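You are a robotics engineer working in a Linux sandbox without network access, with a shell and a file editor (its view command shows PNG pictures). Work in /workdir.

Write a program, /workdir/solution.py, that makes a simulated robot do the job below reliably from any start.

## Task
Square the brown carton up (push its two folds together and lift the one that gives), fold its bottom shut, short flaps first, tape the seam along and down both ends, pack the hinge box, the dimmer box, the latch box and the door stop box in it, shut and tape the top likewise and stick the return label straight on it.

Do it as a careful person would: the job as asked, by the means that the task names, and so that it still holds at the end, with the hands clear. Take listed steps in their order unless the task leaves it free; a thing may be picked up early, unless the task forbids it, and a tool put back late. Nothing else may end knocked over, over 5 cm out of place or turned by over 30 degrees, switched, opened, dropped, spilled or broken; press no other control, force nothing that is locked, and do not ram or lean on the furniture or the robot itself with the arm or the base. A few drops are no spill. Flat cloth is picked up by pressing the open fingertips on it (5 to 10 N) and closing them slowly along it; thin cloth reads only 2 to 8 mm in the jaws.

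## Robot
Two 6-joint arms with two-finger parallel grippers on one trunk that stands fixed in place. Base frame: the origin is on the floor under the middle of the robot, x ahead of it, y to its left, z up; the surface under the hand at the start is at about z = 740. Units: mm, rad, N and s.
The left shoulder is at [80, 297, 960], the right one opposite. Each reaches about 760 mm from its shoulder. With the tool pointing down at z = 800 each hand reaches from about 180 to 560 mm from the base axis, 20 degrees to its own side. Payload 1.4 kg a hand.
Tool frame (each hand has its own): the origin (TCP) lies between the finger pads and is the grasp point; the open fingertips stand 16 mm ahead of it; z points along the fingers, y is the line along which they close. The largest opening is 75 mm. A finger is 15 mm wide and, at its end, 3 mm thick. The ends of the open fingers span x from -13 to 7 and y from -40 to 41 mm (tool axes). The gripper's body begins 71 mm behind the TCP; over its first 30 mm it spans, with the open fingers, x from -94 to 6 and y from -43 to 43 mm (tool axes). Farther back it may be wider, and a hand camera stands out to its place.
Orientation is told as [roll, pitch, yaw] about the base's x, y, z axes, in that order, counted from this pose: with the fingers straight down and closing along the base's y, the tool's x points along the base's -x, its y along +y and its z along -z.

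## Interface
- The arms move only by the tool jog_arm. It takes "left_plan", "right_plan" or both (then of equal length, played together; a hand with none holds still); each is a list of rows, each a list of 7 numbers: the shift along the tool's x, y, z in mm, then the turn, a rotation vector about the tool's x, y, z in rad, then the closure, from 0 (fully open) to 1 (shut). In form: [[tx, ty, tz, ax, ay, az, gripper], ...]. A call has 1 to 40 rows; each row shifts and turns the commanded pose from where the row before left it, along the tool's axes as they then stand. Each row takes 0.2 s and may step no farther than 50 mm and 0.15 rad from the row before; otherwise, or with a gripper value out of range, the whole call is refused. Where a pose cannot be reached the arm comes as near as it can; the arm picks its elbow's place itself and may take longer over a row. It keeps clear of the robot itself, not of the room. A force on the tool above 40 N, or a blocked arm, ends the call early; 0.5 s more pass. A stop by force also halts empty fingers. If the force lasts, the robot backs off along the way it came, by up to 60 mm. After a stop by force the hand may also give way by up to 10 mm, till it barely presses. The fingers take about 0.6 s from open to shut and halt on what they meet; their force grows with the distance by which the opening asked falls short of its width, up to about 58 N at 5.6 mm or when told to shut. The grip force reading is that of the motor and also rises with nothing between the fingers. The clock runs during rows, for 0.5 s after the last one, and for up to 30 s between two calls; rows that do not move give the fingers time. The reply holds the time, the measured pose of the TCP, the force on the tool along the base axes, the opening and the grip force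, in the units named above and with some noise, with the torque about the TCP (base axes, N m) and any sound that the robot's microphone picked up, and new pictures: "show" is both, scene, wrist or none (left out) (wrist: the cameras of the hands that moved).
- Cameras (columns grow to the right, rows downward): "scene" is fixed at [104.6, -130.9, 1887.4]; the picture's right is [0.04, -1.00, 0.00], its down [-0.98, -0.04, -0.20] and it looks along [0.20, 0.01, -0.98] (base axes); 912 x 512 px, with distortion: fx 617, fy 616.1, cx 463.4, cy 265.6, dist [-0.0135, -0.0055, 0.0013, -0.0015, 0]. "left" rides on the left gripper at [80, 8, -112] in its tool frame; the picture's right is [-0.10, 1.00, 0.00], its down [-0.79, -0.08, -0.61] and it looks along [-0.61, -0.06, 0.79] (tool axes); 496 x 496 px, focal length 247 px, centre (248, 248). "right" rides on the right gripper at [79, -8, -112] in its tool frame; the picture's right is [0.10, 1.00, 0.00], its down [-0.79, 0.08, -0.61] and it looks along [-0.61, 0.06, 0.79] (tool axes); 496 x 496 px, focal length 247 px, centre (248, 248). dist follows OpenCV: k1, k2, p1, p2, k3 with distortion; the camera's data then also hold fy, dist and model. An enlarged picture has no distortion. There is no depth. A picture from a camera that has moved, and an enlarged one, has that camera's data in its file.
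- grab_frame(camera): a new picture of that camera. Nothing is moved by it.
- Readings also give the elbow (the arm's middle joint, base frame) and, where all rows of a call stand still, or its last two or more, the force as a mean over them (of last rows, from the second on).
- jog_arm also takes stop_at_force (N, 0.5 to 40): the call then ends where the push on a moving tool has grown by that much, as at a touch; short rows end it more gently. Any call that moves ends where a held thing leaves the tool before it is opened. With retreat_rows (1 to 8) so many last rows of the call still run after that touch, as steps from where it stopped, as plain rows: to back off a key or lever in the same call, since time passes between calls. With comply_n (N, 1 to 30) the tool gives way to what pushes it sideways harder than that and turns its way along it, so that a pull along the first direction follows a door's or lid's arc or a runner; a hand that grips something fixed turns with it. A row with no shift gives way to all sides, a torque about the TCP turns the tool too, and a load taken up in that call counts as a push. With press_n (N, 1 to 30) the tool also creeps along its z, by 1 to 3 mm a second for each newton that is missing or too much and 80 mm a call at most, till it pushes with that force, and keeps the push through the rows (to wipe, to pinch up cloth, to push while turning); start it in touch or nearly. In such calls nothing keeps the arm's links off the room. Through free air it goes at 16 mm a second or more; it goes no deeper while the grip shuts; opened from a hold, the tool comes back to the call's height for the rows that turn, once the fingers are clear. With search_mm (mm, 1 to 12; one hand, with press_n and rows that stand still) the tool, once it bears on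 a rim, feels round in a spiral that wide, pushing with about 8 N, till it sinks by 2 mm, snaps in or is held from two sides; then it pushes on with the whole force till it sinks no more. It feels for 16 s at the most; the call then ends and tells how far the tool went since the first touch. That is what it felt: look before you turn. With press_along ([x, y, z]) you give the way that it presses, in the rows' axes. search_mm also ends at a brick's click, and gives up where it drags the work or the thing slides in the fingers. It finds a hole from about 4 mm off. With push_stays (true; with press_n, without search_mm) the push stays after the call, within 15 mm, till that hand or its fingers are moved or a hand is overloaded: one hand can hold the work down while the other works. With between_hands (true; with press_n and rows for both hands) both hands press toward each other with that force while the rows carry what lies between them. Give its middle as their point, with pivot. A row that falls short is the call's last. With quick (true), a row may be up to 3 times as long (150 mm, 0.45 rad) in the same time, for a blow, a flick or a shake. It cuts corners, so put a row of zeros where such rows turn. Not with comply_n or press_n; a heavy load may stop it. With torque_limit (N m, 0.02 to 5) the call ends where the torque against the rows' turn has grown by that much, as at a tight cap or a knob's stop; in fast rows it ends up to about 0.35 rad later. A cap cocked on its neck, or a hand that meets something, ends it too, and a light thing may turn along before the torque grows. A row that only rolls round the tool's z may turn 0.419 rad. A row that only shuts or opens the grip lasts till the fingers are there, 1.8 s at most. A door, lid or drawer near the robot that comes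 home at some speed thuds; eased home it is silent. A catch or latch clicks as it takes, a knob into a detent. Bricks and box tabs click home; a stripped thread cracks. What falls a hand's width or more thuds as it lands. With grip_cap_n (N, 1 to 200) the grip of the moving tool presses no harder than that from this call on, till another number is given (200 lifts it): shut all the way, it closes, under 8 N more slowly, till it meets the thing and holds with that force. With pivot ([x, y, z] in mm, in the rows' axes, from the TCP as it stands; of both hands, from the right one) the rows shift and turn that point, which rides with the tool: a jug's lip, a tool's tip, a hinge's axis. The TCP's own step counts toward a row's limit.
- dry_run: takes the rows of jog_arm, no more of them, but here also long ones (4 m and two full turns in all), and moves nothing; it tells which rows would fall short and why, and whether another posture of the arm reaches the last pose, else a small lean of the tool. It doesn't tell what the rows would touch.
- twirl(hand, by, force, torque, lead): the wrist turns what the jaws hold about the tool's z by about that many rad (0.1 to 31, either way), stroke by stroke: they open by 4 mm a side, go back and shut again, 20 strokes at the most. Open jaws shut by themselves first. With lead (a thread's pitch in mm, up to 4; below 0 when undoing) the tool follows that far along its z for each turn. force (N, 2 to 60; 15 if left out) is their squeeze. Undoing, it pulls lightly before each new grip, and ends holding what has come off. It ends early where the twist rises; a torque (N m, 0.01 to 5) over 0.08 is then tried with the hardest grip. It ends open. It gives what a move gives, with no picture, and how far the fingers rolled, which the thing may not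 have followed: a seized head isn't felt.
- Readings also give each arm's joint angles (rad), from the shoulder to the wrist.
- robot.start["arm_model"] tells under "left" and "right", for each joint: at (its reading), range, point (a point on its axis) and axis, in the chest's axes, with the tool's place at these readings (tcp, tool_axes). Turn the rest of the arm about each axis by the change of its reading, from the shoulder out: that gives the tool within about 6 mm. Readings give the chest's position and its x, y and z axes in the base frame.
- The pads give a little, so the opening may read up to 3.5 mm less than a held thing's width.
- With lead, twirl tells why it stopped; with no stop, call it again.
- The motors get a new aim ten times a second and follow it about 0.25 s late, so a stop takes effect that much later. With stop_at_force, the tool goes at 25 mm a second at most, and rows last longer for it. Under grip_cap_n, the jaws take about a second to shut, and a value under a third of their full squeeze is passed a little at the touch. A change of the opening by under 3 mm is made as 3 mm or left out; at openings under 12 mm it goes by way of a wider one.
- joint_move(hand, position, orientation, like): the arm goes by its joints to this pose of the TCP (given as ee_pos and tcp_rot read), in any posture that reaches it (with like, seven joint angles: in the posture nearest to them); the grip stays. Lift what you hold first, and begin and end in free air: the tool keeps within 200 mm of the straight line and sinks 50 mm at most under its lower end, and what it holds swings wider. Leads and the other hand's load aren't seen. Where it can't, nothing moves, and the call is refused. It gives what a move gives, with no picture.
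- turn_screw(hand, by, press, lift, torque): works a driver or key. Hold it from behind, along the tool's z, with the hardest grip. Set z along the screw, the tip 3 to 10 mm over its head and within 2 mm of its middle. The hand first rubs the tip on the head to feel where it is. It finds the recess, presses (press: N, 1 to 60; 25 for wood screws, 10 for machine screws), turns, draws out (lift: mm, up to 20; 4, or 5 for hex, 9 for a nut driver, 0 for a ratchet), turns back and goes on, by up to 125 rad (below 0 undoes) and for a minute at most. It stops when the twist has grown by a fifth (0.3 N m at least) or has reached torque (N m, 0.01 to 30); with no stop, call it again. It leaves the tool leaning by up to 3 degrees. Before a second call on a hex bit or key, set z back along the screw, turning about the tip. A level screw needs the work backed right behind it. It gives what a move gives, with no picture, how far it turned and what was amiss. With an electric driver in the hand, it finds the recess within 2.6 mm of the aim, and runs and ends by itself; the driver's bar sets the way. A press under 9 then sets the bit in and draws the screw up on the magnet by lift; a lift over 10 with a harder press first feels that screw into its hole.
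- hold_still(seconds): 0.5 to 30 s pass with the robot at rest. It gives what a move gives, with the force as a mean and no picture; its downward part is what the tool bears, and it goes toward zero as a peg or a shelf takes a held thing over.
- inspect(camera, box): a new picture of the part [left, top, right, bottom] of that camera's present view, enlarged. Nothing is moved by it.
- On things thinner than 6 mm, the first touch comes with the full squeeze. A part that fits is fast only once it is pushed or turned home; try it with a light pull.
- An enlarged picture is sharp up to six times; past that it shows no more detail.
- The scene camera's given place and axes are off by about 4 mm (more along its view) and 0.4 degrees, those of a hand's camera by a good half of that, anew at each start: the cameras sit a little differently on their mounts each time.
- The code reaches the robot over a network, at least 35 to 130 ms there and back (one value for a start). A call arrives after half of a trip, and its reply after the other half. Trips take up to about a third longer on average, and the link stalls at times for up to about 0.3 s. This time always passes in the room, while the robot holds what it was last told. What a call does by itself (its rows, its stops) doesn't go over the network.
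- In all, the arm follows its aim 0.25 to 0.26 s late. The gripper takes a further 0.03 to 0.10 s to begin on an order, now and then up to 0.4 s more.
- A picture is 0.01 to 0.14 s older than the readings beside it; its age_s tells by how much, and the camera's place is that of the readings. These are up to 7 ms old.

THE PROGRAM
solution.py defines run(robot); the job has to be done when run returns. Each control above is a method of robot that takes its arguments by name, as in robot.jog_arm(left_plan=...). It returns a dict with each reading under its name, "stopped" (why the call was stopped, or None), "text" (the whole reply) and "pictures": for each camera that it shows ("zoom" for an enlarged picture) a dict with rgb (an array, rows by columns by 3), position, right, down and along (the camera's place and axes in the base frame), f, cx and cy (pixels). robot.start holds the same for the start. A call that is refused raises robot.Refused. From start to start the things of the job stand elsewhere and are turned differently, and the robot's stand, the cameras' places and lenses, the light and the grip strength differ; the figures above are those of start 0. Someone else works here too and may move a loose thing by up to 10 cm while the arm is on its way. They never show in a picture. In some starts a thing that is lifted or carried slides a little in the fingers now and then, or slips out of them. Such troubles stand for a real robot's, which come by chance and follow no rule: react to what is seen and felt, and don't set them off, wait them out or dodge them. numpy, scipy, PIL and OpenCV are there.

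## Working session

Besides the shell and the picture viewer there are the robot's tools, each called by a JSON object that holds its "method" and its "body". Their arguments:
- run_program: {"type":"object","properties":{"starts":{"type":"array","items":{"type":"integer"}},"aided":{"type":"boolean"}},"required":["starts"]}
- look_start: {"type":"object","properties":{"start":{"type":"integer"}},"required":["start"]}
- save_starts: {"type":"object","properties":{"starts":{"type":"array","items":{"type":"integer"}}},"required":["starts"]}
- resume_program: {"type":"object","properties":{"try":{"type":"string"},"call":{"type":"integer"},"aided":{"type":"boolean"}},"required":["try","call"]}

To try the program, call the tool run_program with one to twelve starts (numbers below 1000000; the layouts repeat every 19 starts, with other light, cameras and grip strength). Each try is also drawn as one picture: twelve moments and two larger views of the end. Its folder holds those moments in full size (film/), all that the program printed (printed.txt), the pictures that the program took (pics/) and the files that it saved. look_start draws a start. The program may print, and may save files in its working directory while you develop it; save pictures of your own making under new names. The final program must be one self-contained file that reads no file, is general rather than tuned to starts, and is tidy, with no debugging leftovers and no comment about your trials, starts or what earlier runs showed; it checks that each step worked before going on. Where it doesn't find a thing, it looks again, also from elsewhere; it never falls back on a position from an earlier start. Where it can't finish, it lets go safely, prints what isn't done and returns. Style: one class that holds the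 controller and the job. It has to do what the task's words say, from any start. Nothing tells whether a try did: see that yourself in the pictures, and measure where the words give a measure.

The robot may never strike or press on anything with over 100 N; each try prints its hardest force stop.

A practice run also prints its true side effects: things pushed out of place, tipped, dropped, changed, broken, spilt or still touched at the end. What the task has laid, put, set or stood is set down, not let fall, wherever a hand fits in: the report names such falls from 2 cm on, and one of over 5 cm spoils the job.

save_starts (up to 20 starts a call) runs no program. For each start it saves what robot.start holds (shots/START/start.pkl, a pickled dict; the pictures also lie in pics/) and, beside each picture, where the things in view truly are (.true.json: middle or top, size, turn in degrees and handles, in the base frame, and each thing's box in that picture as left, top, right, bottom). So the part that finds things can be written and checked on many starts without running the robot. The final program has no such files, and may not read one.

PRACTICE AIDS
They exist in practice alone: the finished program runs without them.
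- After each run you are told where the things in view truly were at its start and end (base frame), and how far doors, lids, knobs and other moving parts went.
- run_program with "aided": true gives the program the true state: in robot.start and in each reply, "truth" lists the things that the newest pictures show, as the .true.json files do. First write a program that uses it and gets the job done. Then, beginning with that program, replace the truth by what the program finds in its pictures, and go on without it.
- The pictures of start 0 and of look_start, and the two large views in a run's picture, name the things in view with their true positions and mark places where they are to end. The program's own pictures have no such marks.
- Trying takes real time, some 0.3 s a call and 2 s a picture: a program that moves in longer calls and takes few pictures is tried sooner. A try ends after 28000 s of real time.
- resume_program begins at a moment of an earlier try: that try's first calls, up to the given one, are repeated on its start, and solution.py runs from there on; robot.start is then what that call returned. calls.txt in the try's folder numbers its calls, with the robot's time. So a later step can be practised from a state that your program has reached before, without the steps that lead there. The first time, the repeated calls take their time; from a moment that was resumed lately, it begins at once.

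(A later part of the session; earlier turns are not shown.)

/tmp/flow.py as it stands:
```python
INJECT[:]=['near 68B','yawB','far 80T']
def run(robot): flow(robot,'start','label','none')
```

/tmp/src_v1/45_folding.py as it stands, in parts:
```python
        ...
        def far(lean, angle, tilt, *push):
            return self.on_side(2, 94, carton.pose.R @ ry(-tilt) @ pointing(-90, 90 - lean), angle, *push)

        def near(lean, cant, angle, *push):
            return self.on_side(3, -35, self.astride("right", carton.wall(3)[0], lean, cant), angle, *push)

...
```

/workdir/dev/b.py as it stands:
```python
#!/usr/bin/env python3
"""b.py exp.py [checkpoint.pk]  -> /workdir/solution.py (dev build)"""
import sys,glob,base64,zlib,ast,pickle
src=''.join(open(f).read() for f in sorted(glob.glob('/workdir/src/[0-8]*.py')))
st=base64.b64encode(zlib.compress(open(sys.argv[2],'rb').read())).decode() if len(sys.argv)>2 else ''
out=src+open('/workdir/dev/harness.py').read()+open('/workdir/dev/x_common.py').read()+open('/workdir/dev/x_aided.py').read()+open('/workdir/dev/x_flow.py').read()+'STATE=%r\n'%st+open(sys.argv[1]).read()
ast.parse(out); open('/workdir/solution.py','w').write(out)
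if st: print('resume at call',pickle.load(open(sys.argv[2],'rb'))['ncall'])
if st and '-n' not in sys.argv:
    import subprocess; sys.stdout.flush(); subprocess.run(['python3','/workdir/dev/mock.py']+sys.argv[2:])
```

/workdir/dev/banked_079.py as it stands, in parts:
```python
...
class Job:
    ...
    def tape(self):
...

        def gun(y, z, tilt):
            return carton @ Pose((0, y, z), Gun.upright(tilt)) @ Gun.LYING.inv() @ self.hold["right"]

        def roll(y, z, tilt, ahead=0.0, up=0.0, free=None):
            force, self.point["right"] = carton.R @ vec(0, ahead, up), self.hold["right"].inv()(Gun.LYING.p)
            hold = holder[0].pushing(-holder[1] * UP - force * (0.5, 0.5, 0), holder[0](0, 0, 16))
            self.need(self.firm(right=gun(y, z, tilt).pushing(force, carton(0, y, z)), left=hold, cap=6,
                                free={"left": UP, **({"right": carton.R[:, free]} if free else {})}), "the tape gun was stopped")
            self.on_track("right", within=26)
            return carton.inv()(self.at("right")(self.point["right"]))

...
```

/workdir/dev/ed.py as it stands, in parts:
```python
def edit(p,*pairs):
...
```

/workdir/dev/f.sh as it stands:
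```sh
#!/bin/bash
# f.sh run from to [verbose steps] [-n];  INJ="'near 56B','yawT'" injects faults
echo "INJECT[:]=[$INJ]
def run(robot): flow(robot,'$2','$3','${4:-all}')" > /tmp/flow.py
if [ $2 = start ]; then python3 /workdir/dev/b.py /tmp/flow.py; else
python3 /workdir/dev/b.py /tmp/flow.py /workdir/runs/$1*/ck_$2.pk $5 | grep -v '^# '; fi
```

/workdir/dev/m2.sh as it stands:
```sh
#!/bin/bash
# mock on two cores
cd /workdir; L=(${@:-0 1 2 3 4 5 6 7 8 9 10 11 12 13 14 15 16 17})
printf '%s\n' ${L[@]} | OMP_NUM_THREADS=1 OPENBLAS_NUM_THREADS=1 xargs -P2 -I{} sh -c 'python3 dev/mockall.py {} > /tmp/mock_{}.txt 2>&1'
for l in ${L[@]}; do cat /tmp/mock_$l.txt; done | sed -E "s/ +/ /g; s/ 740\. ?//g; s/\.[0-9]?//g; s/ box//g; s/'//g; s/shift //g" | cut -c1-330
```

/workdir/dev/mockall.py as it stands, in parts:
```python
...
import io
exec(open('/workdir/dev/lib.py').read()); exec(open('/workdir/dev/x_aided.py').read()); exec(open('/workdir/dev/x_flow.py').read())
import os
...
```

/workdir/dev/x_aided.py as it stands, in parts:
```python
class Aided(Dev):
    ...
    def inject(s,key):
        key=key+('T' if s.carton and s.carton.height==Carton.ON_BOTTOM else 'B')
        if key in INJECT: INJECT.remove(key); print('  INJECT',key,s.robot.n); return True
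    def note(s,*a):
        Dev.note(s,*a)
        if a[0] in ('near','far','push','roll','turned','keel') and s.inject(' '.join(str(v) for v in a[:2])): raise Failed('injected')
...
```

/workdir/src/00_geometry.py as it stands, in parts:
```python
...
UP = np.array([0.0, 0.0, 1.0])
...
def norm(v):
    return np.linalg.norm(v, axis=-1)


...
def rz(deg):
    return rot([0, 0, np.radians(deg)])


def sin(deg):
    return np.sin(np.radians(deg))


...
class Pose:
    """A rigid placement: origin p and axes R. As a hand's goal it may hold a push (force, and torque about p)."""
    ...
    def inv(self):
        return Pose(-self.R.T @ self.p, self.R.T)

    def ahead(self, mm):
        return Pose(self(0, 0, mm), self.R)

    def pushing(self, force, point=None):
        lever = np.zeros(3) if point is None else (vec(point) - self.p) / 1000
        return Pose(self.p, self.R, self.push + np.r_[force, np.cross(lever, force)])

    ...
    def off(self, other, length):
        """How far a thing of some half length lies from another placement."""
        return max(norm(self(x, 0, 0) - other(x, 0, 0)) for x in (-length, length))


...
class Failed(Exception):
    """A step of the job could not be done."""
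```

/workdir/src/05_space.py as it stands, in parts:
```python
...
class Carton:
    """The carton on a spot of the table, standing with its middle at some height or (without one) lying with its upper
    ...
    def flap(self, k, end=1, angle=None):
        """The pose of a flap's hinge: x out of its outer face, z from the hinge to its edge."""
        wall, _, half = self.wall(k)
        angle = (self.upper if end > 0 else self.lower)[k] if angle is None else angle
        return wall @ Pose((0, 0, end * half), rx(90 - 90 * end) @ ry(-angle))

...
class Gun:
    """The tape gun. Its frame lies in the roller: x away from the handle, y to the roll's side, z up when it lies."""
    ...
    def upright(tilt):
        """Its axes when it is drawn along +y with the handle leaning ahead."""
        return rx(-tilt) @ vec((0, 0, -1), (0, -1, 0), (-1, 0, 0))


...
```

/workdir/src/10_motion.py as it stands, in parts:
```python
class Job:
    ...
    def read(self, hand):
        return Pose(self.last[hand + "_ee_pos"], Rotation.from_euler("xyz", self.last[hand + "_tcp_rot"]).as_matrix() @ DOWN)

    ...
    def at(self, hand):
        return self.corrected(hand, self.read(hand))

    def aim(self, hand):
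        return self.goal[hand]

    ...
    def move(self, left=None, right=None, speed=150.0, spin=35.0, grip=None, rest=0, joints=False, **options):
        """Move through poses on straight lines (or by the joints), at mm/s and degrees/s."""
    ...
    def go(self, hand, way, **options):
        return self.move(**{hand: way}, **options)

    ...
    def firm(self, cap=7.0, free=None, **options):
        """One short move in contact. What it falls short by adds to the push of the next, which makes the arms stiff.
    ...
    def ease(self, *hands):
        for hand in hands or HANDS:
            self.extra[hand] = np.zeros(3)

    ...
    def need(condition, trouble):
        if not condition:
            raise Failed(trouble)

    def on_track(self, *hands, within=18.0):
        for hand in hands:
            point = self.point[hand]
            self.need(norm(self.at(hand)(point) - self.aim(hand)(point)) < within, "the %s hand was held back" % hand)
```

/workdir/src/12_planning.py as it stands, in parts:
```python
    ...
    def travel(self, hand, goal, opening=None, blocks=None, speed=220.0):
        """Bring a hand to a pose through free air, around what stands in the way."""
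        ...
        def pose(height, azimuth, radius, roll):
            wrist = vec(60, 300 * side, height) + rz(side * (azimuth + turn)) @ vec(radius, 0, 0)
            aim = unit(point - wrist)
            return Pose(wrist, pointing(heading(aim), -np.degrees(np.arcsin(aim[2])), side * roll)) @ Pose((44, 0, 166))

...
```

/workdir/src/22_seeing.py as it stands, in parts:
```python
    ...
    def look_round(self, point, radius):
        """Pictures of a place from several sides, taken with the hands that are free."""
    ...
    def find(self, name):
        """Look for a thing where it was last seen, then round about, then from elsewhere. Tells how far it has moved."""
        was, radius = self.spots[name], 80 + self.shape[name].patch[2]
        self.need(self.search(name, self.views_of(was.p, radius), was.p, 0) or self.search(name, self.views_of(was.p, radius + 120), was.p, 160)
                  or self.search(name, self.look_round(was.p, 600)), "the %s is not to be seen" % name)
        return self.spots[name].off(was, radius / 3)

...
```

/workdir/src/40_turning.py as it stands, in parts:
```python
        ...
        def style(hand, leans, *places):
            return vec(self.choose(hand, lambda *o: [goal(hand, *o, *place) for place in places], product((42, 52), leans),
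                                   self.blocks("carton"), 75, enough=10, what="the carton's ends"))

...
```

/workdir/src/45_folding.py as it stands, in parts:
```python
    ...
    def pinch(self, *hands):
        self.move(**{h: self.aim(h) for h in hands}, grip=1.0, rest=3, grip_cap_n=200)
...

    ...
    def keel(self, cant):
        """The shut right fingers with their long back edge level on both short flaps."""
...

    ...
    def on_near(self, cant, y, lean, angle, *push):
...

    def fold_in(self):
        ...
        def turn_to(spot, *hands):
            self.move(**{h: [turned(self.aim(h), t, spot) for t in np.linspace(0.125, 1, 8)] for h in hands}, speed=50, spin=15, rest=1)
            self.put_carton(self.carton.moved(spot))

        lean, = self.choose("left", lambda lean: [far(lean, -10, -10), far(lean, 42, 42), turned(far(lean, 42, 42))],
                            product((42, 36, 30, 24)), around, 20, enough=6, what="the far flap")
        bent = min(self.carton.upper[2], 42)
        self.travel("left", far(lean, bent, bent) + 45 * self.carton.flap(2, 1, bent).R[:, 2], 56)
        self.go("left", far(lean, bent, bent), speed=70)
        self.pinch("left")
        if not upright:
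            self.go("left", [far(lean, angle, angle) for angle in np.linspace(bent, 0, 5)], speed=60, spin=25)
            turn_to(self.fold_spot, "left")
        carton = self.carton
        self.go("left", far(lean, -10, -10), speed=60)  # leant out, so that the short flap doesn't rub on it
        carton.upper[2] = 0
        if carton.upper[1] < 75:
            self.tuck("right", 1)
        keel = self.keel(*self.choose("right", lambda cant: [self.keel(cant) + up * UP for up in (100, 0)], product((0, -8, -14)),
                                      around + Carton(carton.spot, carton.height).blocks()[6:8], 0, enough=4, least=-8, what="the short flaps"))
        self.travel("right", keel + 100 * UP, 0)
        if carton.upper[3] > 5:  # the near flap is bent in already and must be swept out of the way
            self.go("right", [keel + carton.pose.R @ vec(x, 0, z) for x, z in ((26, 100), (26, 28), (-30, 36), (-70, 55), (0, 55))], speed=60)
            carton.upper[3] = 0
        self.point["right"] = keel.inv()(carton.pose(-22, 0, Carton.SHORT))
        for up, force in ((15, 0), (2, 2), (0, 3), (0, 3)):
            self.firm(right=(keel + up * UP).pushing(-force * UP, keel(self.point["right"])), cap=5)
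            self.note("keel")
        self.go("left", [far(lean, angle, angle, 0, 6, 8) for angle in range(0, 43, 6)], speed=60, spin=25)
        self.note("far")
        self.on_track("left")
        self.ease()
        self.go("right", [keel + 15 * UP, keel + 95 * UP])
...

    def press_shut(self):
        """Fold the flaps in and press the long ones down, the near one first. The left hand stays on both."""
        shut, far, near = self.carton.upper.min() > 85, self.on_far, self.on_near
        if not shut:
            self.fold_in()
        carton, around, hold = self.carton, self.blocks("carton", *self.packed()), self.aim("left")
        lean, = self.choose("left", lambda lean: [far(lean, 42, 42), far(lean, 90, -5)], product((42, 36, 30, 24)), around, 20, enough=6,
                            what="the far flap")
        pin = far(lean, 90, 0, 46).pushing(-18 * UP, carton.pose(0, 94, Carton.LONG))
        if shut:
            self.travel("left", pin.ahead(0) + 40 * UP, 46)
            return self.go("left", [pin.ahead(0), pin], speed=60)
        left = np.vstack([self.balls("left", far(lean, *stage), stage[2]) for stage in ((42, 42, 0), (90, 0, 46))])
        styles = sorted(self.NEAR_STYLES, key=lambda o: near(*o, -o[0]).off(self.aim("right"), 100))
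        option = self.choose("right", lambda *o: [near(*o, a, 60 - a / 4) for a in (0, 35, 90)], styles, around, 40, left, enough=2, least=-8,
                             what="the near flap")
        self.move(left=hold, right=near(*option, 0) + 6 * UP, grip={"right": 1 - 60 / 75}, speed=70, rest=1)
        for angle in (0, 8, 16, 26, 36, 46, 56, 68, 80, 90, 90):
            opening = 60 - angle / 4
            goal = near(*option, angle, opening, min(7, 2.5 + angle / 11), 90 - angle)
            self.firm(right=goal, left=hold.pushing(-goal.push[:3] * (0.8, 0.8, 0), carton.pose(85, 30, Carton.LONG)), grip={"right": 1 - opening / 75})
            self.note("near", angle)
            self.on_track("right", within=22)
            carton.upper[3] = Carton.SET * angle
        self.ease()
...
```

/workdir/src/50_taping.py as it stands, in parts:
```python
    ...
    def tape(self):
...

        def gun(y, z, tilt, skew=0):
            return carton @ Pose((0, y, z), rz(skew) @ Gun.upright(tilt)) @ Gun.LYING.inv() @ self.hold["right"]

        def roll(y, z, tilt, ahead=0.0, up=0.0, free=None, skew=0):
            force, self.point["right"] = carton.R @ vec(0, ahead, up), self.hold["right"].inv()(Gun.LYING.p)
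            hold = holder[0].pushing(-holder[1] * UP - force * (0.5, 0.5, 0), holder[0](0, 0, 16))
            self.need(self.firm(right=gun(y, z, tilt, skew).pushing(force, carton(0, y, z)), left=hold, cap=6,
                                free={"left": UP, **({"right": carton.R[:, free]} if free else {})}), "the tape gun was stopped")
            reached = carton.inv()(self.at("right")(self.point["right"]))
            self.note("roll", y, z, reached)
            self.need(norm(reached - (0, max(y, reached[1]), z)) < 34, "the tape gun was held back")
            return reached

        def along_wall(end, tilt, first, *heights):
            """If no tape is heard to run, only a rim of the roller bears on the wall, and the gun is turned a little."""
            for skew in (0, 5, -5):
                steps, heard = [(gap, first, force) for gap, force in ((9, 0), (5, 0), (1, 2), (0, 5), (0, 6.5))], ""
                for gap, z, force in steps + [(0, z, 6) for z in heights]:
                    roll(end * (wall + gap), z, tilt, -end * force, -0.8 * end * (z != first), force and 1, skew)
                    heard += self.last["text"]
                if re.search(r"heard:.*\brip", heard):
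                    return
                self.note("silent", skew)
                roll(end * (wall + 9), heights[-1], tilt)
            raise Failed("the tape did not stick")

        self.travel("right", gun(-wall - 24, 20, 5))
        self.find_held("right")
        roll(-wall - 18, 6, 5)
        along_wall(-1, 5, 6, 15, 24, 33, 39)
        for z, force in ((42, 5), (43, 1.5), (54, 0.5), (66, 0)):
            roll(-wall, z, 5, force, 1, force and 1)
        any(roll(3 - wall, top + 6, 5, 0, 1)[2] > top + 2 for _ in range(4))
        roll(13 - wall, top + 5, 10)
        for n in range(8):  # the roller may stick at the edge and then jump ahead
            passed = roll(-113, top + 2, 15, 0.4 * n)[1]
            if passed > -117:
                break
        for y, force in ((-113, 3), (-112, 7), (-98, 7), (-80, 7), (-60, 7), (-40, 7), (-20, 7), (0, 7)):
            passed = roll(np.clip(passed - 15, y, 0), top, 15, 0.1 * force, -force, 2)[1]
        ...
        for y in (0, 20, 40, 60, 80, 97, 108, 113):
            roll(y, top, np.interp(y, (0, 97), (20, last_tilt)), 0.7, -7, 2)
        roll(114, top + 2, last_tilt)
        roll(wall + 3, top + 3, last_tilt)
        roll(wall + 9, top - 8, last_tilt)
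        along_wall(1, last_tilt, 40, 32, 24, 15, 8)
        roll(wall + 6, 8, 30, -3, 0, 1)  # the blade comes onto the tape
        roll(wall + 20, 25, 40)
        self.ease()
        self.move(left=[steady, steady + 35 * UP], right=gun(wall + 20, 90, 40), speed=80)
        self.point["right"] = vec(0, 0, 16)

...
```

```bash
cd /workdir && cat dev/harness.py dev/x_common.py dev/x_aided.py dev/x_flow.py | cut -c1-260; cat dev/notes.sh; ls runs | tail -15
```

```text
import contextlib,json,pickle,base64,zlib,time,traceback
from PIL import Image
np.set_printoptions(precision=1,suppress=True,linewidth=200)
MOCK=False
class Counter:
    def __init__(s,robot,n): s.__dict__.update(r=robot,n=n,start=robot.start,Refused=robot.Refused,truth=robot.start.get('truth'),log=open('log.txt','w'))
    def __getattr__(s,k):
        f=getattr(s.r,k)
        def g(**kw):
            r=f(**kw); s.n+=1
            if r.get('truth'): s.truth=r['truth']
            s.log.write('#%d %s %s | %s\n'%(s.n,k,{a:(len(b) if a.endswith('plan') else b) for a,b in kw.items()},r['text'].replace('\n',' ')[:1500])); s.log.flush()
            if r.get('stopped'): print('  [%d] STOP'%s.n,r['stopped'][:90])
            if 'out of reach' in r['text']: print('  [%d] SHORT'%s.n,r['text'].split('out of reach')[1][:140])
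            return r
        return g
def P(*a): print(*[np.round(v,1) if isinstance(v,(float,np.floating)) else v for v in a])
def I(v): return '('+','.join('%d'%round(x) for x in v)+')'
class Dev(Job):
    def __init__(s,robot):
        s.views=0
        if STATE:
            d=pickle.loads(zlib.decompress(base64.b64decode(STATE)))
            s.__dict__.update(dec(d)); s.robot=Counter(robot,s.ncall); s.last=dict(s.last,**{k:v for k,v in robot.start.items() if k.startswith(('left_','right_','time'))})
            if 'goal' not in s.__dict__: s.goal={h:s.corrected(h,s.sent[h]) for h in HANDS}; s.load={h:None for h in HANDS}
            if 'things' not in s.__dict__: s.things={}; s.carton=None; s.held={h:None for h in HANDS}
            if 'scene' not in s.__dict__: s.scene=s.scene0; s.lens={h:View(h,dict(rgb=np.zeros((496,496,3)),right=(1,0,0),down=(0,1,0),along=(0,0,1),position=(0,0,0),f=247,cx=248,cy=248)) for h in HANDS}
            if 'extra' not in s.__dict__: s.extra={h:np.zeros(3) for h in HANDS}; s.point={h:vec(0,0,16) for h in HANDS}
        else: Job.__init__(s,Counter(robot,0))
    def check(s,name,quiet=False):
        s.ncall=s.robot.n; d={k:v for k,v in s.__dict__.items() if k not in('robot','seen')}
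        d['last']={k:v for k,v in s.last.items() if k not in('pictures','truth')}
        pickle.dump(enc(d),open('ck_%s.pk'%name,'wb'))
        if not quiet: print('CK',name,'call',s.robot.n,'t=%.0f'%s.last['time'])
    def look(s,camera,box=None):
        v=Job.look(s,camera,box); v.call=s.robot.n; v.arms={h:(s.at(h),s.width(h)) for h in HANDS}
        pickle.dump(enc({k:x for k,x in v.__dict__.items() if k!='rgb'}),open('v%03d.pk'%s.robot.n,'wb')); cv2.imwrite('v%03d.png'%s.robot.n,v.rgb[...,::-1])
        pickle.dump(s.robot.truth,open('t%03d.pk'%s.robot.n,'wb')); v.truth=s.robot.truth
        return v
    def snap(s,name,cam='scene',at=None,r=260):
        box=None
        if at is not None:
            v=s.scene if cam=='scene' else s.look(cam); u=v.project(vec(at)); k=r*v.f[0]/norm(vec(at)-v.pose.p); h=vec(k*v.size[0]/v.size[1],k); h=h/max(1,(2*h/v.size).max())
            u=np.clip(u,h,v.size-h); box=[*(u-h),*(u+h)]
        v=s.look(cam,box); Image.fromarray(v.rgb).save(name+'.png'); return v
    def note(s,*a):
        s.noted=a
        with open('notes.txt','a') as f, contextlib.redirect_stdout(f):
            s.rep('#%d '%s.robot.n+' '.join(str(np.round(v,1) if not isinstance(v,str) else v) for v in a),end='')
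            if (getattr(s,'verbose',0) or a[0].startswith(('TROUBLE','STAGE','pin','turned','away'))) and a[0] not in('search','carton','held','tint') and s.carton: s.snap('n%03d'%s.robot.n,at=s.carton.pose.p); s.ang()
            else: print()
    def choose(s,hand,make,options,blocks,*a,**k):
        t=time.time(); options=list(options); least=k.pop('least',0); o=Job.choose(s,hand,make,options,blocks,*a,least=-999,**k); kk={x:y for x,y in k.items() if x!='what'}; r=s.rate(hand,make(*o),blocks,*a,**kk)
        if r<k.get('enough',15)-3 or MOCK: print('#' if r>=least else '!!',hand,k.get('what'),[round(float(v)) if np.isscalar(v) and not isinstance(v,str) else '.' for v in o],'%.0f (%.1fs)'%(r,time.time()-t))
        if r<least and not MOCK: raise Failed('no room for %s'%k.get('what'))
        return o
    def need(s,*a):
        if not a[0]: s.note('TROUBLE '+a[1]); print('  [%d] %s'%(s.robot.n,a[1]) if not MOCK else '!! '+a[1] if 'room' in a[1] or 'free' in a[1] else '#')
        if not MOCK: Job.need(*a)
    def T(s): return {t['name'].replace('brown carton ',''):t for t in s.robot.truth or []}
    def ang(s,tag=''):
        T=s.T(); c=T.get('brown carton',{})
        print('  ',tag,' '.join('%s=%d'%(''.join(w[0] for w in k.replace('back','B').split()),t['now']) for k,t in sorted(T.items()) if 'now' in t and abs(t['now'])>2 and k not in('back wall',) and not(k=='right wall' and 'left wall' in T)),I(c.get('centre',[]
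    def rep(s,tag='',hs=HANDS,end='\n'):
        o='%s'%tag
        for h in hs:
            a,c=s.at(h),s.aim(h); o+=' |%s e%s P%s w%.0f'%(h[0],I(a(s.point[h])-c(s.point[h])),I(c.push[:3]),s.width(h))
        print(o,end=end)
    def play(s,plans,**o):
        for h,pl in plans.items():
            m=min(s.room(h,p) for p,g in pl)
            if m<0: print('  !! room',h,round(m,1),'call',s.robot.n+1)
            if m<-8 and not MOCK: raise Failed('out of reach')
        r=Job.play(s,plans,**o)
        with open('k.txt','a') as f:
            for h in plans: f.write(json.dumps([s.robot.n,h,list(inverse(h,s.sent[h])[0]),list(inverse(h,s.read(h))[0]),s.last[h+'_force'],s.last[h+'_ft_torque']])+'\n')
        return r
def enc(o):
    if isinstance(o,Pose): return ('POSE',o.p,o.R,o.push)
    if isinstance(o,(Block,Carton,Shape)): return ('OBJ',type(o).__name__,enc(o.__dict__))
    if isinstance(o,View): return ('VIEW',enc({k:v for k,v in o.__dict__.items() if k not in('rgb','maps','grid','depth','arm_depth')}))
    if isinstance(o,dict): return {k:enc(v) for k,v in o.items()}
    if isinstance(o,(list,tuple)): return type(o)(enc(v) for v in o)
    return o
def dec(o):
    if isinstance(o,tuple) and o and isinstance(o[0],str) and o[0]=='OBJ':
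        v=object.__new__(globals()[o[1]]); v.__dict__.update(dec(o[2])); return v
    if isinstance(o,tuple) and o and isinstance(o[0],str) and o[0]=='POSE': return Pose(*o[1:])
    if isinstance(o,tuple) and o and isinstance(o[0],str) and o[0]=='VIEW':
        v=View.__new__(View); v.__dict__.update(dec(o[1])); return v
    if isinstance(o,dict): return {k:dec(v) for k,v in o.items()}
    if isinstance(o,(list,tuple)): return type(o)(dec(v) for v in o)
    return o
def flat_frame(T):
    ins=T['inside']; C=rz(ins['yaw']+90); return Pose(vec(*ins['top'][:2],740)+C@vec(44.5,0,0),C)
def tip(P,R): return Pose(P,R).ahead(-16)
def front_frame(T):
    c=T['brown carton']; return Pose(vec(*c['centre'][:2],740),rz(c['yaw']+90))
def gun_frame(T):
    g=T['red tape gun']; return Pose(g['centre'],rz(g['yaw']))@Pose((141,-44,0))
def lookat(s,h,cam,at,up=(0,0,1)):
    z=unit(vec(at)-vec(cam)); R=axes(z,y=-vec(up)); return Pose(cam,R)@s.mount[h].inv()
def gunR(psi,phi):
    d=vec(cos(psi),sin(psi),0); z=vec(0,0,1)
    u=-z*cos(phi)-d*sin(phi); v=-d*cos(phi)+z*sin(phi)
    return np.column_stack([u,v,np.cross(u,v)])
def clamp(h,K,pitch,gap=0,f=0,t=30):
    s=SIDE[h]; e=vec(cos(pitch),0,-sin(pitch)); n=vec(0,-s,0)
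    R=axes(n*cos(t)+e*sin(t),x=n); c=-n*(123.4+gap)
    return (K@Pose(c-R@vec(7,0,16),R)).pushing(K.R@n*f,K(c))
def true_things(s):
    T=s.T()
    for n,t in T.items():
        if n.endswith('box') or n in('red tape gun',): s.things[n]=[Block(Pose(t['centre'],rz(t['yaw'])),t['size'])]
    if 'return label' in T:
        t=T['return label']; s.things['feeder']=[Block(Pose(t['centre'],rz(t['yaw']+90))@Pose((15,0,-37)),(145,120,76))]
    s.things['card']=[Block(Pose((675,42,873),ry(25)),(10,420,300))]
def true_carton(T):
    g=lambda n:vec(T[n]['centre'])
    return Carton(front_frame(T)@Pose((0,-87*cos(T['left wall']['now']),1.75+87*sin(T['left wall']['now'])),ry(-90)),T['left wall']['now'])
import itertools
def standing(s):
    T={}
    for cam in ('scene','left','right'):
        s.look(cam); T.update(s.T())
        if all(k in T for k in ('left wall','right wall','brown carton','back wall')): break
    g=lambda n:vec(T[n]['centre'])
    if 'left wall' in T and 'right wall' in T: y=g('left wall')-g('right wall'); c=(g('left wall')+g('right wall'))/2; yaw=wrap(heading(y)-90,180)
    else: c=(g('brown carton')+g('back wall'))/2; yaw=wrap(T['brown carton']['yaw']+90,180)
    sq=T['left wall']['now'] if 'left wall' in T else 180-T['back wall']['now']
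    s.carton.pose=Pose(c,rz(yaw)); s.carton.square=sq; return s.carton
def tool(h,yaw,pitch,lean,spin):
    k=SIDE[h]; return rz(-k*yaw)@ry(-pitch)@rx(-k*lean)@DOWN@rz(k*spin)
def true_gun(s):
    for cam in ('scene','right','left'):
        s.look(cam)
        if 'red tape gun' in s.T() and not MOCK: s.gun=gun_frame(s.T()); P('gun',s.gun.p,s.gun.yaw()); break
    s.things.pop('red tape gun',None); s.things['gun']=Gun.blocks(s.gun)
def watch(s,h,at,cams,avoid=None):
    def mk(c,a):
        z=unit(vec(at)-vec(c)); return [Pose(c,axes(z,x=(0,0,1))@rz(a))@s.mount[h].inv()]
    o=s.choose(h,mk,product(cams,range(0,360,20)),s.blocks(),75,avoid,enough=10,what='watch'); s.travel(h,mk(*o)[0],75)
class Aided(Dev):
    flipped=property(lambda s:s.carton.lower.min()>80)
    def look(s,*a):
        v=Dev.look(s,*a); s.seen={**getattr(s,'seen',{}),**{t['name'].replace('brown carton ',''):t for t in v.truth or []}}; return v
    def play(s,*a,**k): s.seen={}; return Dev.play(s,*a,**k)
    def true_carton(s,T):
        c=s.carton; K={'left':0,'right':1,'back':3 if s.flipped else 2,'front':2 if s.flipped else 3}; T=dict(T); up,lo=c.upper.copy(),c.lower.copy(); sq=c.square
        if 'brown carton' in T: T['front wall']=T['brown carton']
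        for n,t in T.items():
            w=n.split()
            if n in('left wall','right wall','back wall'): sq=t['now'] if (w[0]!='back')!=s.flipped else 180-t['now']
            if w[-1]=='flap': (up if (w[1]=='bottom')!=s.flipped else lo)[K[w[0]]]=t['now']
        def res(x):
            m=Carton(spot_at(*x),c.height,sq,up,lo); r=[(x[2]-c.spot.yaw())*.01]
            for n,t in T.items():
                w=n.split()
                if w[-1]=='wall': r+=list(m.wall(K[w[0]])[0].p-t['centre'])
                if w[-1]=='flap': r+=list(m.flap(K[w[0]],1 if (w[1]=='bottom')!=s.flipped else -1)(0,0,42.5)-t['centre'])
            return r
        o=least_squares(res,[*c.spot.p[:2],c.spot.yaw()]); return Carton(spot_at(*o.x),c.height,sq,up,lo),np.abs(o.fun).max()
    def find_carton(s,*a,**k):
        if MOCK: return 0
        s.check('c%03d'%s.robot.n,True)
        try: return Job.find_carton(s,*a,**k)
        finally:
            e=s.carton; o=' carton #%d %s sq%d sc%d'%(s.robot.n,I([*e.spot.p[:2],e.spot.yaw()]),e.square,s.noted[-1])
            if s.seen:
                c,bad=s.true_carton(s.seen); d=c.spot.inv()@e.spot; o+=' err%s %s %s%s'%(I([*d.p[:2],d.yaw(),e.square-c.square]),I(c.upper),I(c.lower),' BAD%d'%bad if bad>5 else '')
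                if bad>5 or c.spot.off(e.spot,100)>26: print(o)
            open('notes.txt','a').write('#%d'%s.robot.n+o+'\n')
    def find(s,n):
        if MOCK: return 0
        d=Job.find(s,n)
        if d>8: P(' ',n,'moved',d,'#%d'%s.robot.n)
        return d
    def search(s,n,views,*a):
        if MOCK: return True
        r=Job.search(s,n,views,*a); T={t['name'].replace('brown carton ',''):t for v in views for t in v.truth or []}; sc=s.noted[-1]; t=None
        if n=='gun' and 'red tape gun' in T: t=gun_frame(T)@Gun.LYING.inv()
        if n in BOXES and n in T: t=Pose(T[n]['centre'],rz(T[n]['yaw']))
        e=r and t and np.r_[(s.spots[n].p-t.p)[:2],wrap(s.spots[n].yaw()-t.yaw(),180)]
        if not r or sc<38 or (t and abs(e).max()>28): print('  search #%d'%s.robot.n,n,r,'sc%d'%sc,I(e) if r and t else '')
        return r
    def taped(s): return Job.taped(s) if not MOCK else (Job.taped(s),s.carton.upper.min()>85)[1]
    def labelled(s):
        s.nlab=getattr(s,'nlab',0)+1; return Job.labelled(s) if not MOCK else s.nlab>1
    def span(s): return Job.span(s) if not MOCK else -10*s.robot.n
    def find_all(s,views): Job.find_all(s,views); s.check('found',True)
    def plan_spots(s): Job.plan_spots(s); s.note('spots',*[I([*p.p[:2],p.yaw()]) for p in (s.fold_spot,s.tape_spot,s.pack_spots[0])])
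    def still_holds(s,h): return s.carried[h] if MOCK else Job.still_holds(s,h)
    def find_held(s,h):
        if MOCK: return
        s.check('g%03d'%s.robot.n,True)
        try: Job.find_held(s,h)
        finally:
            if abs(s.noted[1]).max()>9 or s.noted[2]<40: P('  held #%d'%s.robot.n,s.carried[h],*s.noted[1:])
    def find_seam(s):
        if not MOCK: Job.find_seam(s)
        if s.inject('yaw'): s.put_carton(s.carton.moved(s.carton.spot@Pose((94*sin(-6),0,0),rz(-6))))
    def inject(s,key):
        key=key+('T' if s.carton and s.carton.height==Carton.ON_BOTTOM else 'B')
        if key in INJECT: INJECT.remove(key); print('  INJECT',key,s.robot.n); return True
    def note(s,*a):
        Dev.note(s,*a)
        if a[0] in ('near','far','push','roll','turned','keel') and s.inject(' '.join(str(v) for v in a[:2])): raise Failed('injected')
INJECT=[]
KEYS='start cal sq stand taped0 up packed taped1 home label'.split()
def flow(robot,a,b,verbose='all'):
    s=Aided(robot); S=dict(zip(KEYS[1:],[f for _,f in s.stages()]))
    s.shape={n:next(x for x in SHAPES[n] if (x.looks[0].size==s.shape[n].looks[0].size).all()) for n in s.shape}
    try:
        for k in KEYS[KEYS.index(a)+1:KEYS.index(b)+1]:
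            s.verbose=verbose=='all' or k in verbose.split(); S[k](); s.check(k,True); s.note('STAGE '+k)
        print('DONE',b,'#%d'%s.robot.n)
    except Exception as e:
        if MOCK: raise
        print('FAILED in',k,'#%d'%s.robot.n,repr(e),[(f.name,f.lineno) for f in traceback.extract_tb(e.__traceback__)][2:7])
    return s
#!/bin/bash
# notes.sh run from to
awk -v a=$2 -v b=$3 '{n=substr($1,2)+0; if(n>=a&&n<=b) print}' /workdir/runs/$1*/notes.txt | sed -E 's/  +/ /g; s/ P\(0,0,0\)//g'
082_start3
082_start8
082_start9
083_start15
083_start16
083_start17
083_start2
083_start3
083_start8
083_start9
084_start15
085_start15
085_start17
085_start2
085_start5
```

```bash
cd /workdir && for r in 083_start2 085_start2 083_start9 083_start3; do echo == $r; grep -E "near|turned|TROUBLE" runs/$r/notes.txt | sed -E 's/  +/ /g; s/ P\(0,0,0\)//g' | head -15 | cut -c1-170; done
```

```text
== 083_start2
#193 turned |l e(-2,2,-4) P(0,-1,-6) w3 |r e(-3,0,8) w3 Bbf=41 fbf=-31 lbf=84 lw=87 rbf=88 (427,8,876) -28.0
#196 near 0 |l e(-2,0,-4) P(-1,-3,-6) w3 |r e(2,-1,0) P(1,3,-1) w36
#197 near 8 |l e(-2,0,-4) P(-2,-3,-6) w3 |r e(1,-4,0) P(1,3,-2) w36
#198 near 16 |l e(-2,1,-4) P(-2,-4,-5) w3 |r e(2,-4,1) P(2,4,-3) w36
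#199 near 26 |l e(-2,3,-4) P(-2,-4,-5) w3 |r e(4,-3,3) P(2,6,-4) w36
#200 near 36 |l e(-2,5,-4) P(-2,-5,-4) w3 |r e(-3,-5,-12) P(2,6,-6) w36
#201 near 46 |l e(-2,8,-4) P(-2,-5,-4) w3 |r e(-6,-8,-6) P(2,6,-6) w36
#202 near 56 |l e(-2,10,-4) P(-2,-5,-3) w3 |r e(-7,-11,3) P(2,6,-7) w36
#203 near 68 |l e(-2,13,-4) P(-2,-5,-2) w3 |r e(-8,-13,14) P(3,7,-8) w37
#204 near 80 |l e(-2,17,-5) P(-2,-5,-2) w3 |r e(-8,-12,25) P(3,7,-10) w37
#204 TROUBLE the right hand was held back |l e(-2,17,-5) P(-2,-5,-2) w3 |r e(-8,-12,25) P(3,7,-10) w37 Bbf=43 fbf=18 ftf=-13 lbf=85 lw=88 rbf=87 (449,30,875) -21.0
#225 TROUBLE a flap was missed |l e(3,-2,0) w0 |r e(-2,0,-3) w75 Bbf=22 fbf=2 lbf=80 lw=88 rbf=87 (463,31,876) -14.0
#237 TROUBLE a flap was missed |l e(-1,-3,-3) w0 |r e(0,0,0) w75 Bbf=22 fbf=2 lbf=80 lw=88 rbf=87 (463,29,876) -13.0
== 085_start2
#193 turned |l e(-3,0,-4) P(0,-1,-6) w3 |r e(-4,-2,9) w3 Bbf=41 fbf=-30 lbf=84 lw=87 rbf=88 (425,6,876) -28.0
#196 near 0 |l e(-4,-2,-4) P(-1,-3,-6) w3 |r e(2,-3,-2) P(1,2,0) w60
#197 near 8 |l e(-3,1,-4) P(0,-3,-6) w3 |r e(3,-2,0) P(1,3,0) w58
#198 near 16 |l e(-2,3,-4) P(0,-3,-6) w3 |r e(4,-4,2) P(1,4,-1) w58
#199 near 26 |l e(-1,4,-4) P(0,-4,-5) w3 |r e(4,-5,4) P(1,5,-2) w54
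#200 near 36 |l e(-1,4,-4) P(-1,-4,-5) w3 |r e(6,-4,6) P(1,6,-4) w51
#201 near 46 |l e(-2,8,-4) P(-1,-5,-4) w3 |r e(-11,-7,-15) P(1,7,-6) w48
#202 near 56 |l e(-2,10,-4) P(-1,-5,-4) w3 |r e(-11,-10,-7) P(2,7,-6) w46
#203 near 68 |l e(-3,13,-4) P(-1,-5,-3) w3 |r e(-13,-11,5) P(2,7,-7) w44
#227 TROUBLE the left hand was held back |l e(33,78,17) P(-1,0,-6) w18 |r e(-10,-9,70) P(1,3,-7) w0 Bbf=10 fbf=9 ftf=-21 lbf=77 lw=90 rbf=75 (395,38,872) -64.0
#253 turned |l e(-3,1,-4) P(0,-1,-6) w3 |r e(-1,-2,7) w3 Bbf=42 Btf=7 fbf=-31 lbf=84 lw=87 rbf=88 (417,13,876) -28.0
#256 near 0 |l e(-4,1,-4) P(-1,-3,-6) w3 |r e(2,-2,-1) P(1,2,0) w60
#257 near 8 |l e(-4,2,-5) P(-1,-3,-6) w3 |r e(3,-4,0) P(1,3,0) w57
#258 near 16 |l e(-3,2,-5) P(0,-4,-6) w3 |r e(3,-6,2) P(1,4,-1) w57
#259 near 26 |l e(-4,4,-5) P(0,-4,-5) w3 |r e(5,-6,2) P(2,5,-3) w54
== 083_start9
#192 turned |l e(-2,-3,-2) P(0,-1,-6) w3 |r e(-3,-3,3) w3 Bbf=42 fbf=-23 lbf=84 lw=87 rbf=88 (413,-69,876) -34.0
#195 near 0 |l e(-2,-4,-2) P(-2,-3,-6) w3 |r e(1,-3,0) P(2,2,-1) w36
#196 near 8 |l e(-1,-2,-2) P(-2,-3,-6) w3 |r e(1,-4,1) P(2,4,-2) w36
#197 near 16 |l e(-1,0,-2) P(-2,-3,-6) w3 |r e(2,-5,2) P(2,5,-3) w36
#198 near 26 |l e(-1,0,-2) P(-2,-3,-5) w3 |r e(3,-5,3) P(2,6,-5) w36
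#199 near 36 |l e(-1,0,-3) P(-2,-3,-5) w3 |r e(11,4,-2) P(2,8,-7) w36
#200 near 46 |l e(-1,0,-2) P(-2,-3,-5) w3 |r e(10,4,-2) P(1,6,-8) w36
#201 near 56 |l e(-1,0,-2) P(-2,-2,-4) w3 |r e(8,3,-2) P(-1,5,-8) w36
#202 near 68 |l e(-2,0,-2) P(-1,-2,-4) w3 |r e(3,2,-6) P(-2,3,-8) w36
#203 near 80 |l e(-2,1,-2) P(0,-1,-4) w3 |r e(-1,-2,-5) P(-4,1,-7) w35
#204 near 90 |l e(-2,2,-1) P(1,0,-4) w3 |r e(-2,-3,5) P(-4,0,-7) w35
#205 near 90 |l e(-2,2,-1) P(1,0,-4) w3 |r e(-1,-3,5) P(-4,1,-8) w35
#607 turned |l e(-2,-9,0) P(0,-1,-6) w3 |r e(-4,-4,4) w3 Bbf=90 Btf=-15 fbf=90 ftf=41 lbf=89 ltf=88 lw=87 rtf=84 (509,73,792) -35.0
#610 near 0 |l e(-3,-11,0) P(-2,-3,-6) w3 |r e(0,-6,2) P(2,2,-1) w36
#611 near 8 |l e(-2,-10,0) P(-1,-2,-6) w3 |r e(-2,-10,2) P(2,4,-2) w36
== 083_start3
#196 turned |l e(-4,0,-3) P(0,-1,-6) w3 |r e(-2,-1,4) w3 Bbf=42 fbf=-24 lbf=84 lw=87 rbf=88 (408,-96,876) -35.0
#199 near 0 |l e(-5,-2,-3) P(-2,-3,-6) w3 |r e(3,-3,0) P(2,2,-1) w36
#200 near 8 |l e(-4,0,-3) P(-1,-3,-6) w3 |r e(4,-5,1) P(2,4,-2) w36
#201 near 16 |l e(-2,2,-3) P(0,-3,-6) w3 |r e(4,-6,2) P(2,5,-3) w36
#202 near 26 |l e(-1,3,-3) P(0,-4,-6) w3 |r e(4,-6,2) P(2,7,-5) w36
#203 near 36 |l e(-2,3,-3) P(0,-4,-6) w3 |r e(6,-3,0) P(1,8,-8) w36
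#204 near 46 |l e(-2,3,-3) P(0,-4,-5) w3 |r e(9,4,-6) P(0,8,-9) w36
#205 near 56 |l e(-3,3,-3) P(1,-4,-5) w3 |r e(6,2,-5) P(-1,6,-8) w36
#206 near 68 |l e(-2,3,-3) P(2,-3,-5) w3 |r e(3,1,-5) P(-2,4,-8) w35
#207 near 80 |l e(-2,2,-3) P(3,-3,-5) w3 |r e(-1,0,-5) P(-3,3,-8) w35
#208 near 90 |l e(-1,4,-2) P(4,-2,-5) w3 |r e(-2,-1,2) P(-4,2,-7) w35
#209 near 90 |l e(-1,4,-2) P(4,-3,-5) w3 |r e(-2,-1,1) P(-4,2,-7) w35
#592 turned |l e(-2,-4,0) P(0,-1,-6) w3 |r e(3,-1,2) w3 Bbf=90 Btf=-17 fbf=90 ftf=42 lbf=89 ltf=88 lw=87 rtf=84 (511,47,792) -36.0
#595 near 0 |l e(-3,-6,0) P(-2,-3,-6) w3 |r e(7,-1,1) P(2,2,-1) w36
#596 near 8 |l e(-3,-6,0) P(-1,-3,-6) w3 |r e(4,-6,1) P(1,3,-2) w36
```

```bash
cd /workdir && cat dev/ed.py && cat > /tmp/e.py <<'EOF'
exec(open('/workdir/dev/ed.py').read())
edit('45',
('''        self.pinch("left")
        if not upright:
''','''        self.pinch("left")
        if self.carton.upper[3] > 14:  # the near flap is bent in already and keeps the short ones down
            self.go("left", [far(lean, angle, angle, 0, 4, 8) for angle in np.linspace(bent, 42, 4)], speed=60, spin=25)
            return turn_to(self.tape_spot, "left")
        if not upright:
'''),
(('''        if carton.upper[3] > 5:''','''        self.point["right"] = keel.inv()'''),''),
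('''    def press_shut(self):''','''    def fold_near(self, style, hold):
        """Push the near flap shut along its arc, no faster than it follows, while the left hand holds against it.
        Tells whether the fingertip has kept its place on the flap."""
        carton, angle, shifted = self.carton, self.carton.upper[3], self.miss("left")
        start = self.on_near(*style, angle - 25, 60)
        self.ease()
        if start.off(self.aim("right"), 0) > 100:
            self.travel("right", start + 50 * UP, 60)
        self.move(left=hold, right=start, grip={"right": 1 - 60 / 75}, speed=70, rest=1)
        for _ in range(18):
            opening = 60 - angle / 4
            goal = self.on_near(*style, angle, opening, min(7, 3 + angle / 11), np.interp(angle, (14, 56, 90), (90, 48, 0)))
            self.firm(right=goal, left=hold.pushing(-goal.push[:3] * (0.8, 0.8, 0), carton.pose(85, 30, Carton.LONG)),
                      grip={"right": 1 - opening / 75}, free={"right": UP} if angle < 50 else None)
            lag, _, slip = (self.miss("right") - (self.miss("left") - shifted) * (1, 1, 0)) @ carton.flap(3, 1, angle).R
            self.note("near", round(angle), lag, slip)
            if abs(slip) > 20:
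                break
            carton.upper[3] = max(carton.upper[3], Carton.SET * (angle - lag) - 4)
            if angle == 90 and lag < 10:
                return True
            angle = min(90, angle + np.clip(16 - lag, 0, 11))
        return False

    def press_shut(self):'''),
(('''        self.move(left=hold, right=near(*option, 0) + 6 * UP''','''        self.ease()
        self.move(left=hold, right=near(*option, 90, 0, 7)'''),
'''        self.need(any(self.fold_near(option, hold) for _ in range(3)), "the near flap did not fold")
'''))
edit('10',
(('''    def on_track(''',None),'''    def miss(self, hand):
        """From where the hand's working point should be to where it is."""
        return self.at(hand)(self.point[hand]) - self.aim(hand)(self.point[hand])

    def on_track(self, *hands, within=18.0):
        for hand in hands:
            self.need(norm(self.miss(hand)) < within, "the %s hand was held back" % hand)
'''))
edit('50',
('''        def gun(y, z, tilt, skew=0):
            return carton @ Pose((0, y, z), rz(skew) @ Gun.upright(tilt)) @''','''        def gun(y, z, tilt):
            return carton @ Pose((0, y, z), Gun.upright(tilt)) @'''),
('free=None, skew=0):','free=None):'),
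('gun(y, z, tilt, skew).pushing','gun(y, z, tilt).pushing'),
(('''            """If no tape is heard''','''                steps, heard ='''),'''            """If no tape is heard to run, the roller is off the seam's line, and it is tried a little to either side."""
            nonlocal carton
            for turn in (0, 4, -8):
                carton = carton @ Pose((-end * 94 * sin(turn), 0, 0), rz(turn))
'''),
('force and 1, skew)','force and 1)'),
('self.note("silent", skew)','self.note("silent", turn)'))
edit('22',
('''        was, radius = self.spots[name], 80 + self.shape[name].patch[2]
''','''        was, radius = self.spots[name], 80 + self.shape[name].patch[2]
        farthest = (was.p, 160) if name == "label" else ()
'''),
('self.look_round(was.p, 600)), "the %s is not','self.look_round(was.p, 600), *farthest), "the %s is not'))
EOF
python3 /tmp/e.py && sed -n '/def fold_near/,$p' src/45* | sed -n '25,60p'; tail -12 src/10*
python3 - <<'EOF'
p='/workdir/dev/x_aided.py'; s=open(p).read()
s=s.replace("        if a[0] in ('near','far'","        if a[0]=='near' and a[1]>62 and s.inject('near'): raise Failed('injected')\n        if a[0] in ('far'")
open(p,'w').write(s)
EOF
INJ="'nearB','far 80T'" dev/m2.sh 2 15 17 5 | grep -E '!!|rror' | sort | uniq -c | head
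```

```text
def edit(p,*pairs):
    import glob
    p=p if '/' in p else glob.glob('/workdir/src/%s*'%p)[0]
    s=open(p).read()
    for a,b in pairs:
        if isinstance(a,tuple):
            i=s.index(a[0]); j=s.index(a[1],i) if a[1] else len(s); s=s[:i]+b+s[j:]
        else:
            assert a in s,(p,a); s=s.replace(a,b)
    open(p,'w').write(s)
    def press_shut(self):
        """Fold the flaps in and press the long ones down, the near one first. The left hand stays on both."""
        shut, far, near = self.carton.upper.min() > 85, self.on_far, self.on_near
        if not shut:
            self.fold_in()
        carton, around, hold = self.carton, self.blocks("carton", *self.packed()), self.aim("left")
        lean, = self.choose("left", lambda lean: [far(lean, 42, 42), far(lean, 90, -5)], product((42, 36, 30, 24)), around, 20, enough=6,
                            what="the far flap")
        pin = far(lean, 90, 0, 46).pushing(-18 * UP, carton.pose(0, 94, Carton.LONG))
        if shut:
            self.travel("left", pin.ahead(0) + 40 * UP, 46)
            return self.go("left", [pin.ahead(0), pin], speed=60)
        left = np.vstack([self.balls("left", far(lean, *stage), stage[2]) for stage in ((42, 42, 0), (90, 0, 46))])
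        styles = sorted(self.NEAR_STYLES, key=lambda o: near(*o, -o[0]).off(self.aim("right"), 100))
        option = self.choose("right", lambda *o: [near(*o, a, 60 - a / 4) for a in (0, 35, 90)], styles, around, 40, left, enough=2, least=-8,
                             what="the near flap")
        self.need(any(self.fold_near(option, hold) for _ in range(3)), "the near flap did not fold")
        self.ease()
        self.move(left=hold, right=near(*option, 90, 0, 7), grip={"right": 1.0}, speed=60, rest=1)
        self.move(left=hold, right=near(*option, 90, 0, 13))
        hold = self.resting("right").pushing(-13 * UP, carton.pose(-21, option[1], Carton.LONG))
        for angle in (42, 46, 52, 60, 70, 80, 90, 90):
            opening = np.interp(angle, (42, 46, 60, 80), (0, 20, 36, 46))
            goal = far(lean, angle, np.interp(angle, (46, 80, 90), (42, 2, -3)), opening, 7, 0.6 * (90 - angle))
            self.firm(left=goal, right=hold.pushing(-goal.push[:3] * (0.7, 0.7, 0)), grip={"left": 1 - opening / 75}, free={"right": UP})
            self.note("far", angle)
            self.on_track("left", within=22)
            carton.upper[2] = Carton.SET * angle
        self.ease()
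        self.move(left=pin, right=hold.pushing(7 * UP))
        self.go("right", [hold.ahead(0), self.raised("right", 50)], speed=80)
        self.note("pin")
        carton.upper[:] = 90
    @staticmethod
    def need(condition, trouble):
        if not condition:
            raise Failed(trouble)

    def miss(self, hand):
        """From where the hand's working point should be to where it is."""
        return self.at(hand)(self.point[hand]) - self.aim(hand)(self.point[hand])

    def on_track(self, *hands, within=18.0):
        for hand in hands:
            self.need(norm(self.miss(hand)) < within, "the %s hand was held back" % hand)
      1  !! room right -0 call 148
      1  !! room right -2 call 265
      2  !! room right -7 call 147
```

```bash
cd /workdir && cat dev/m2.sh; dev/m2.sh 2 15 17 5 | grep -E -B3 '!!|rror' | cut -c1-120 | head -40
```

```text
#!/bin/bash
# mock on two cores
cd /workdir; L=(${@:-0 1 2 3 4 5 6 7 8 9 10 11 12 13 14 15 16 17})
printf '%s\n' ${L[@]} | OMP_NUM_THREADS=1 OPENBLAS_NUM_THREADS=1 xargs -P2 -I{} sh -c 'python3 dev/mockall.py {} > /tmp/mock_{}.txt 2>&1'
for l in ${L[@]}; do cat /tmp/mock_$l.txt; done | sed -E "s/ +/ /g; s/ 740\. ?//g; s/\.[0-9]?//g; s/ box//g; s/'//g; s/shift //g" | cut -c1-330
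== 2 854 s, cpu 15 [spots (455,5,22) (470,80,63) (435,85,18), rest [ 420 -220] 60 6, label 20 32 [-50 50 0] [15 5 15 ]]
== 15 879 s, cpu 11 [spots (475,5,22) (485,-20,57) (465,85,18), rest [ 420 -260] 60 15, door stop [425 404] -164 15, lab
 !! room right -2 call 252
```

```bash
cd /workdir && cat > /tmp/e.py <<'EOF'
exec(open('/workdir/dev/ed.py').read())
edit('45',
('''[near(*o, a, 60 - a / 4) for a in (0, 35, 90)], styles, around, 40, left, enough=2, least=-8,
                             what''','''[near(*o, a, 60 - a / 4) for a in (carton.upper[3], 35, 90)], styles, around, 40, left,
                             enough=2, least=-8, what'''),
('''            self.travel("right", start + 50 * UP, 60)''','''            self.travel("right", self.on_near(25, *style[1:], angle - 25, 60).ahead(-35), 60)'''))
EOF
python3 /tmp/e.py; INJ="'nearB','far 80T'" dev/m2.sh 2 15 17 5 | grep -E '!!|rror' | sort | uniq -c | head;  INJ="'nearB','yawB','far 80T'" dev/f.sh 0 start label none
```

```text
      1  !! room right -11 call 147
      1  !! room right -17 call 147
      1  !! room right -2 call 148
      1  !! room right -2 call 265
      1  !! room right -5 call 422
```

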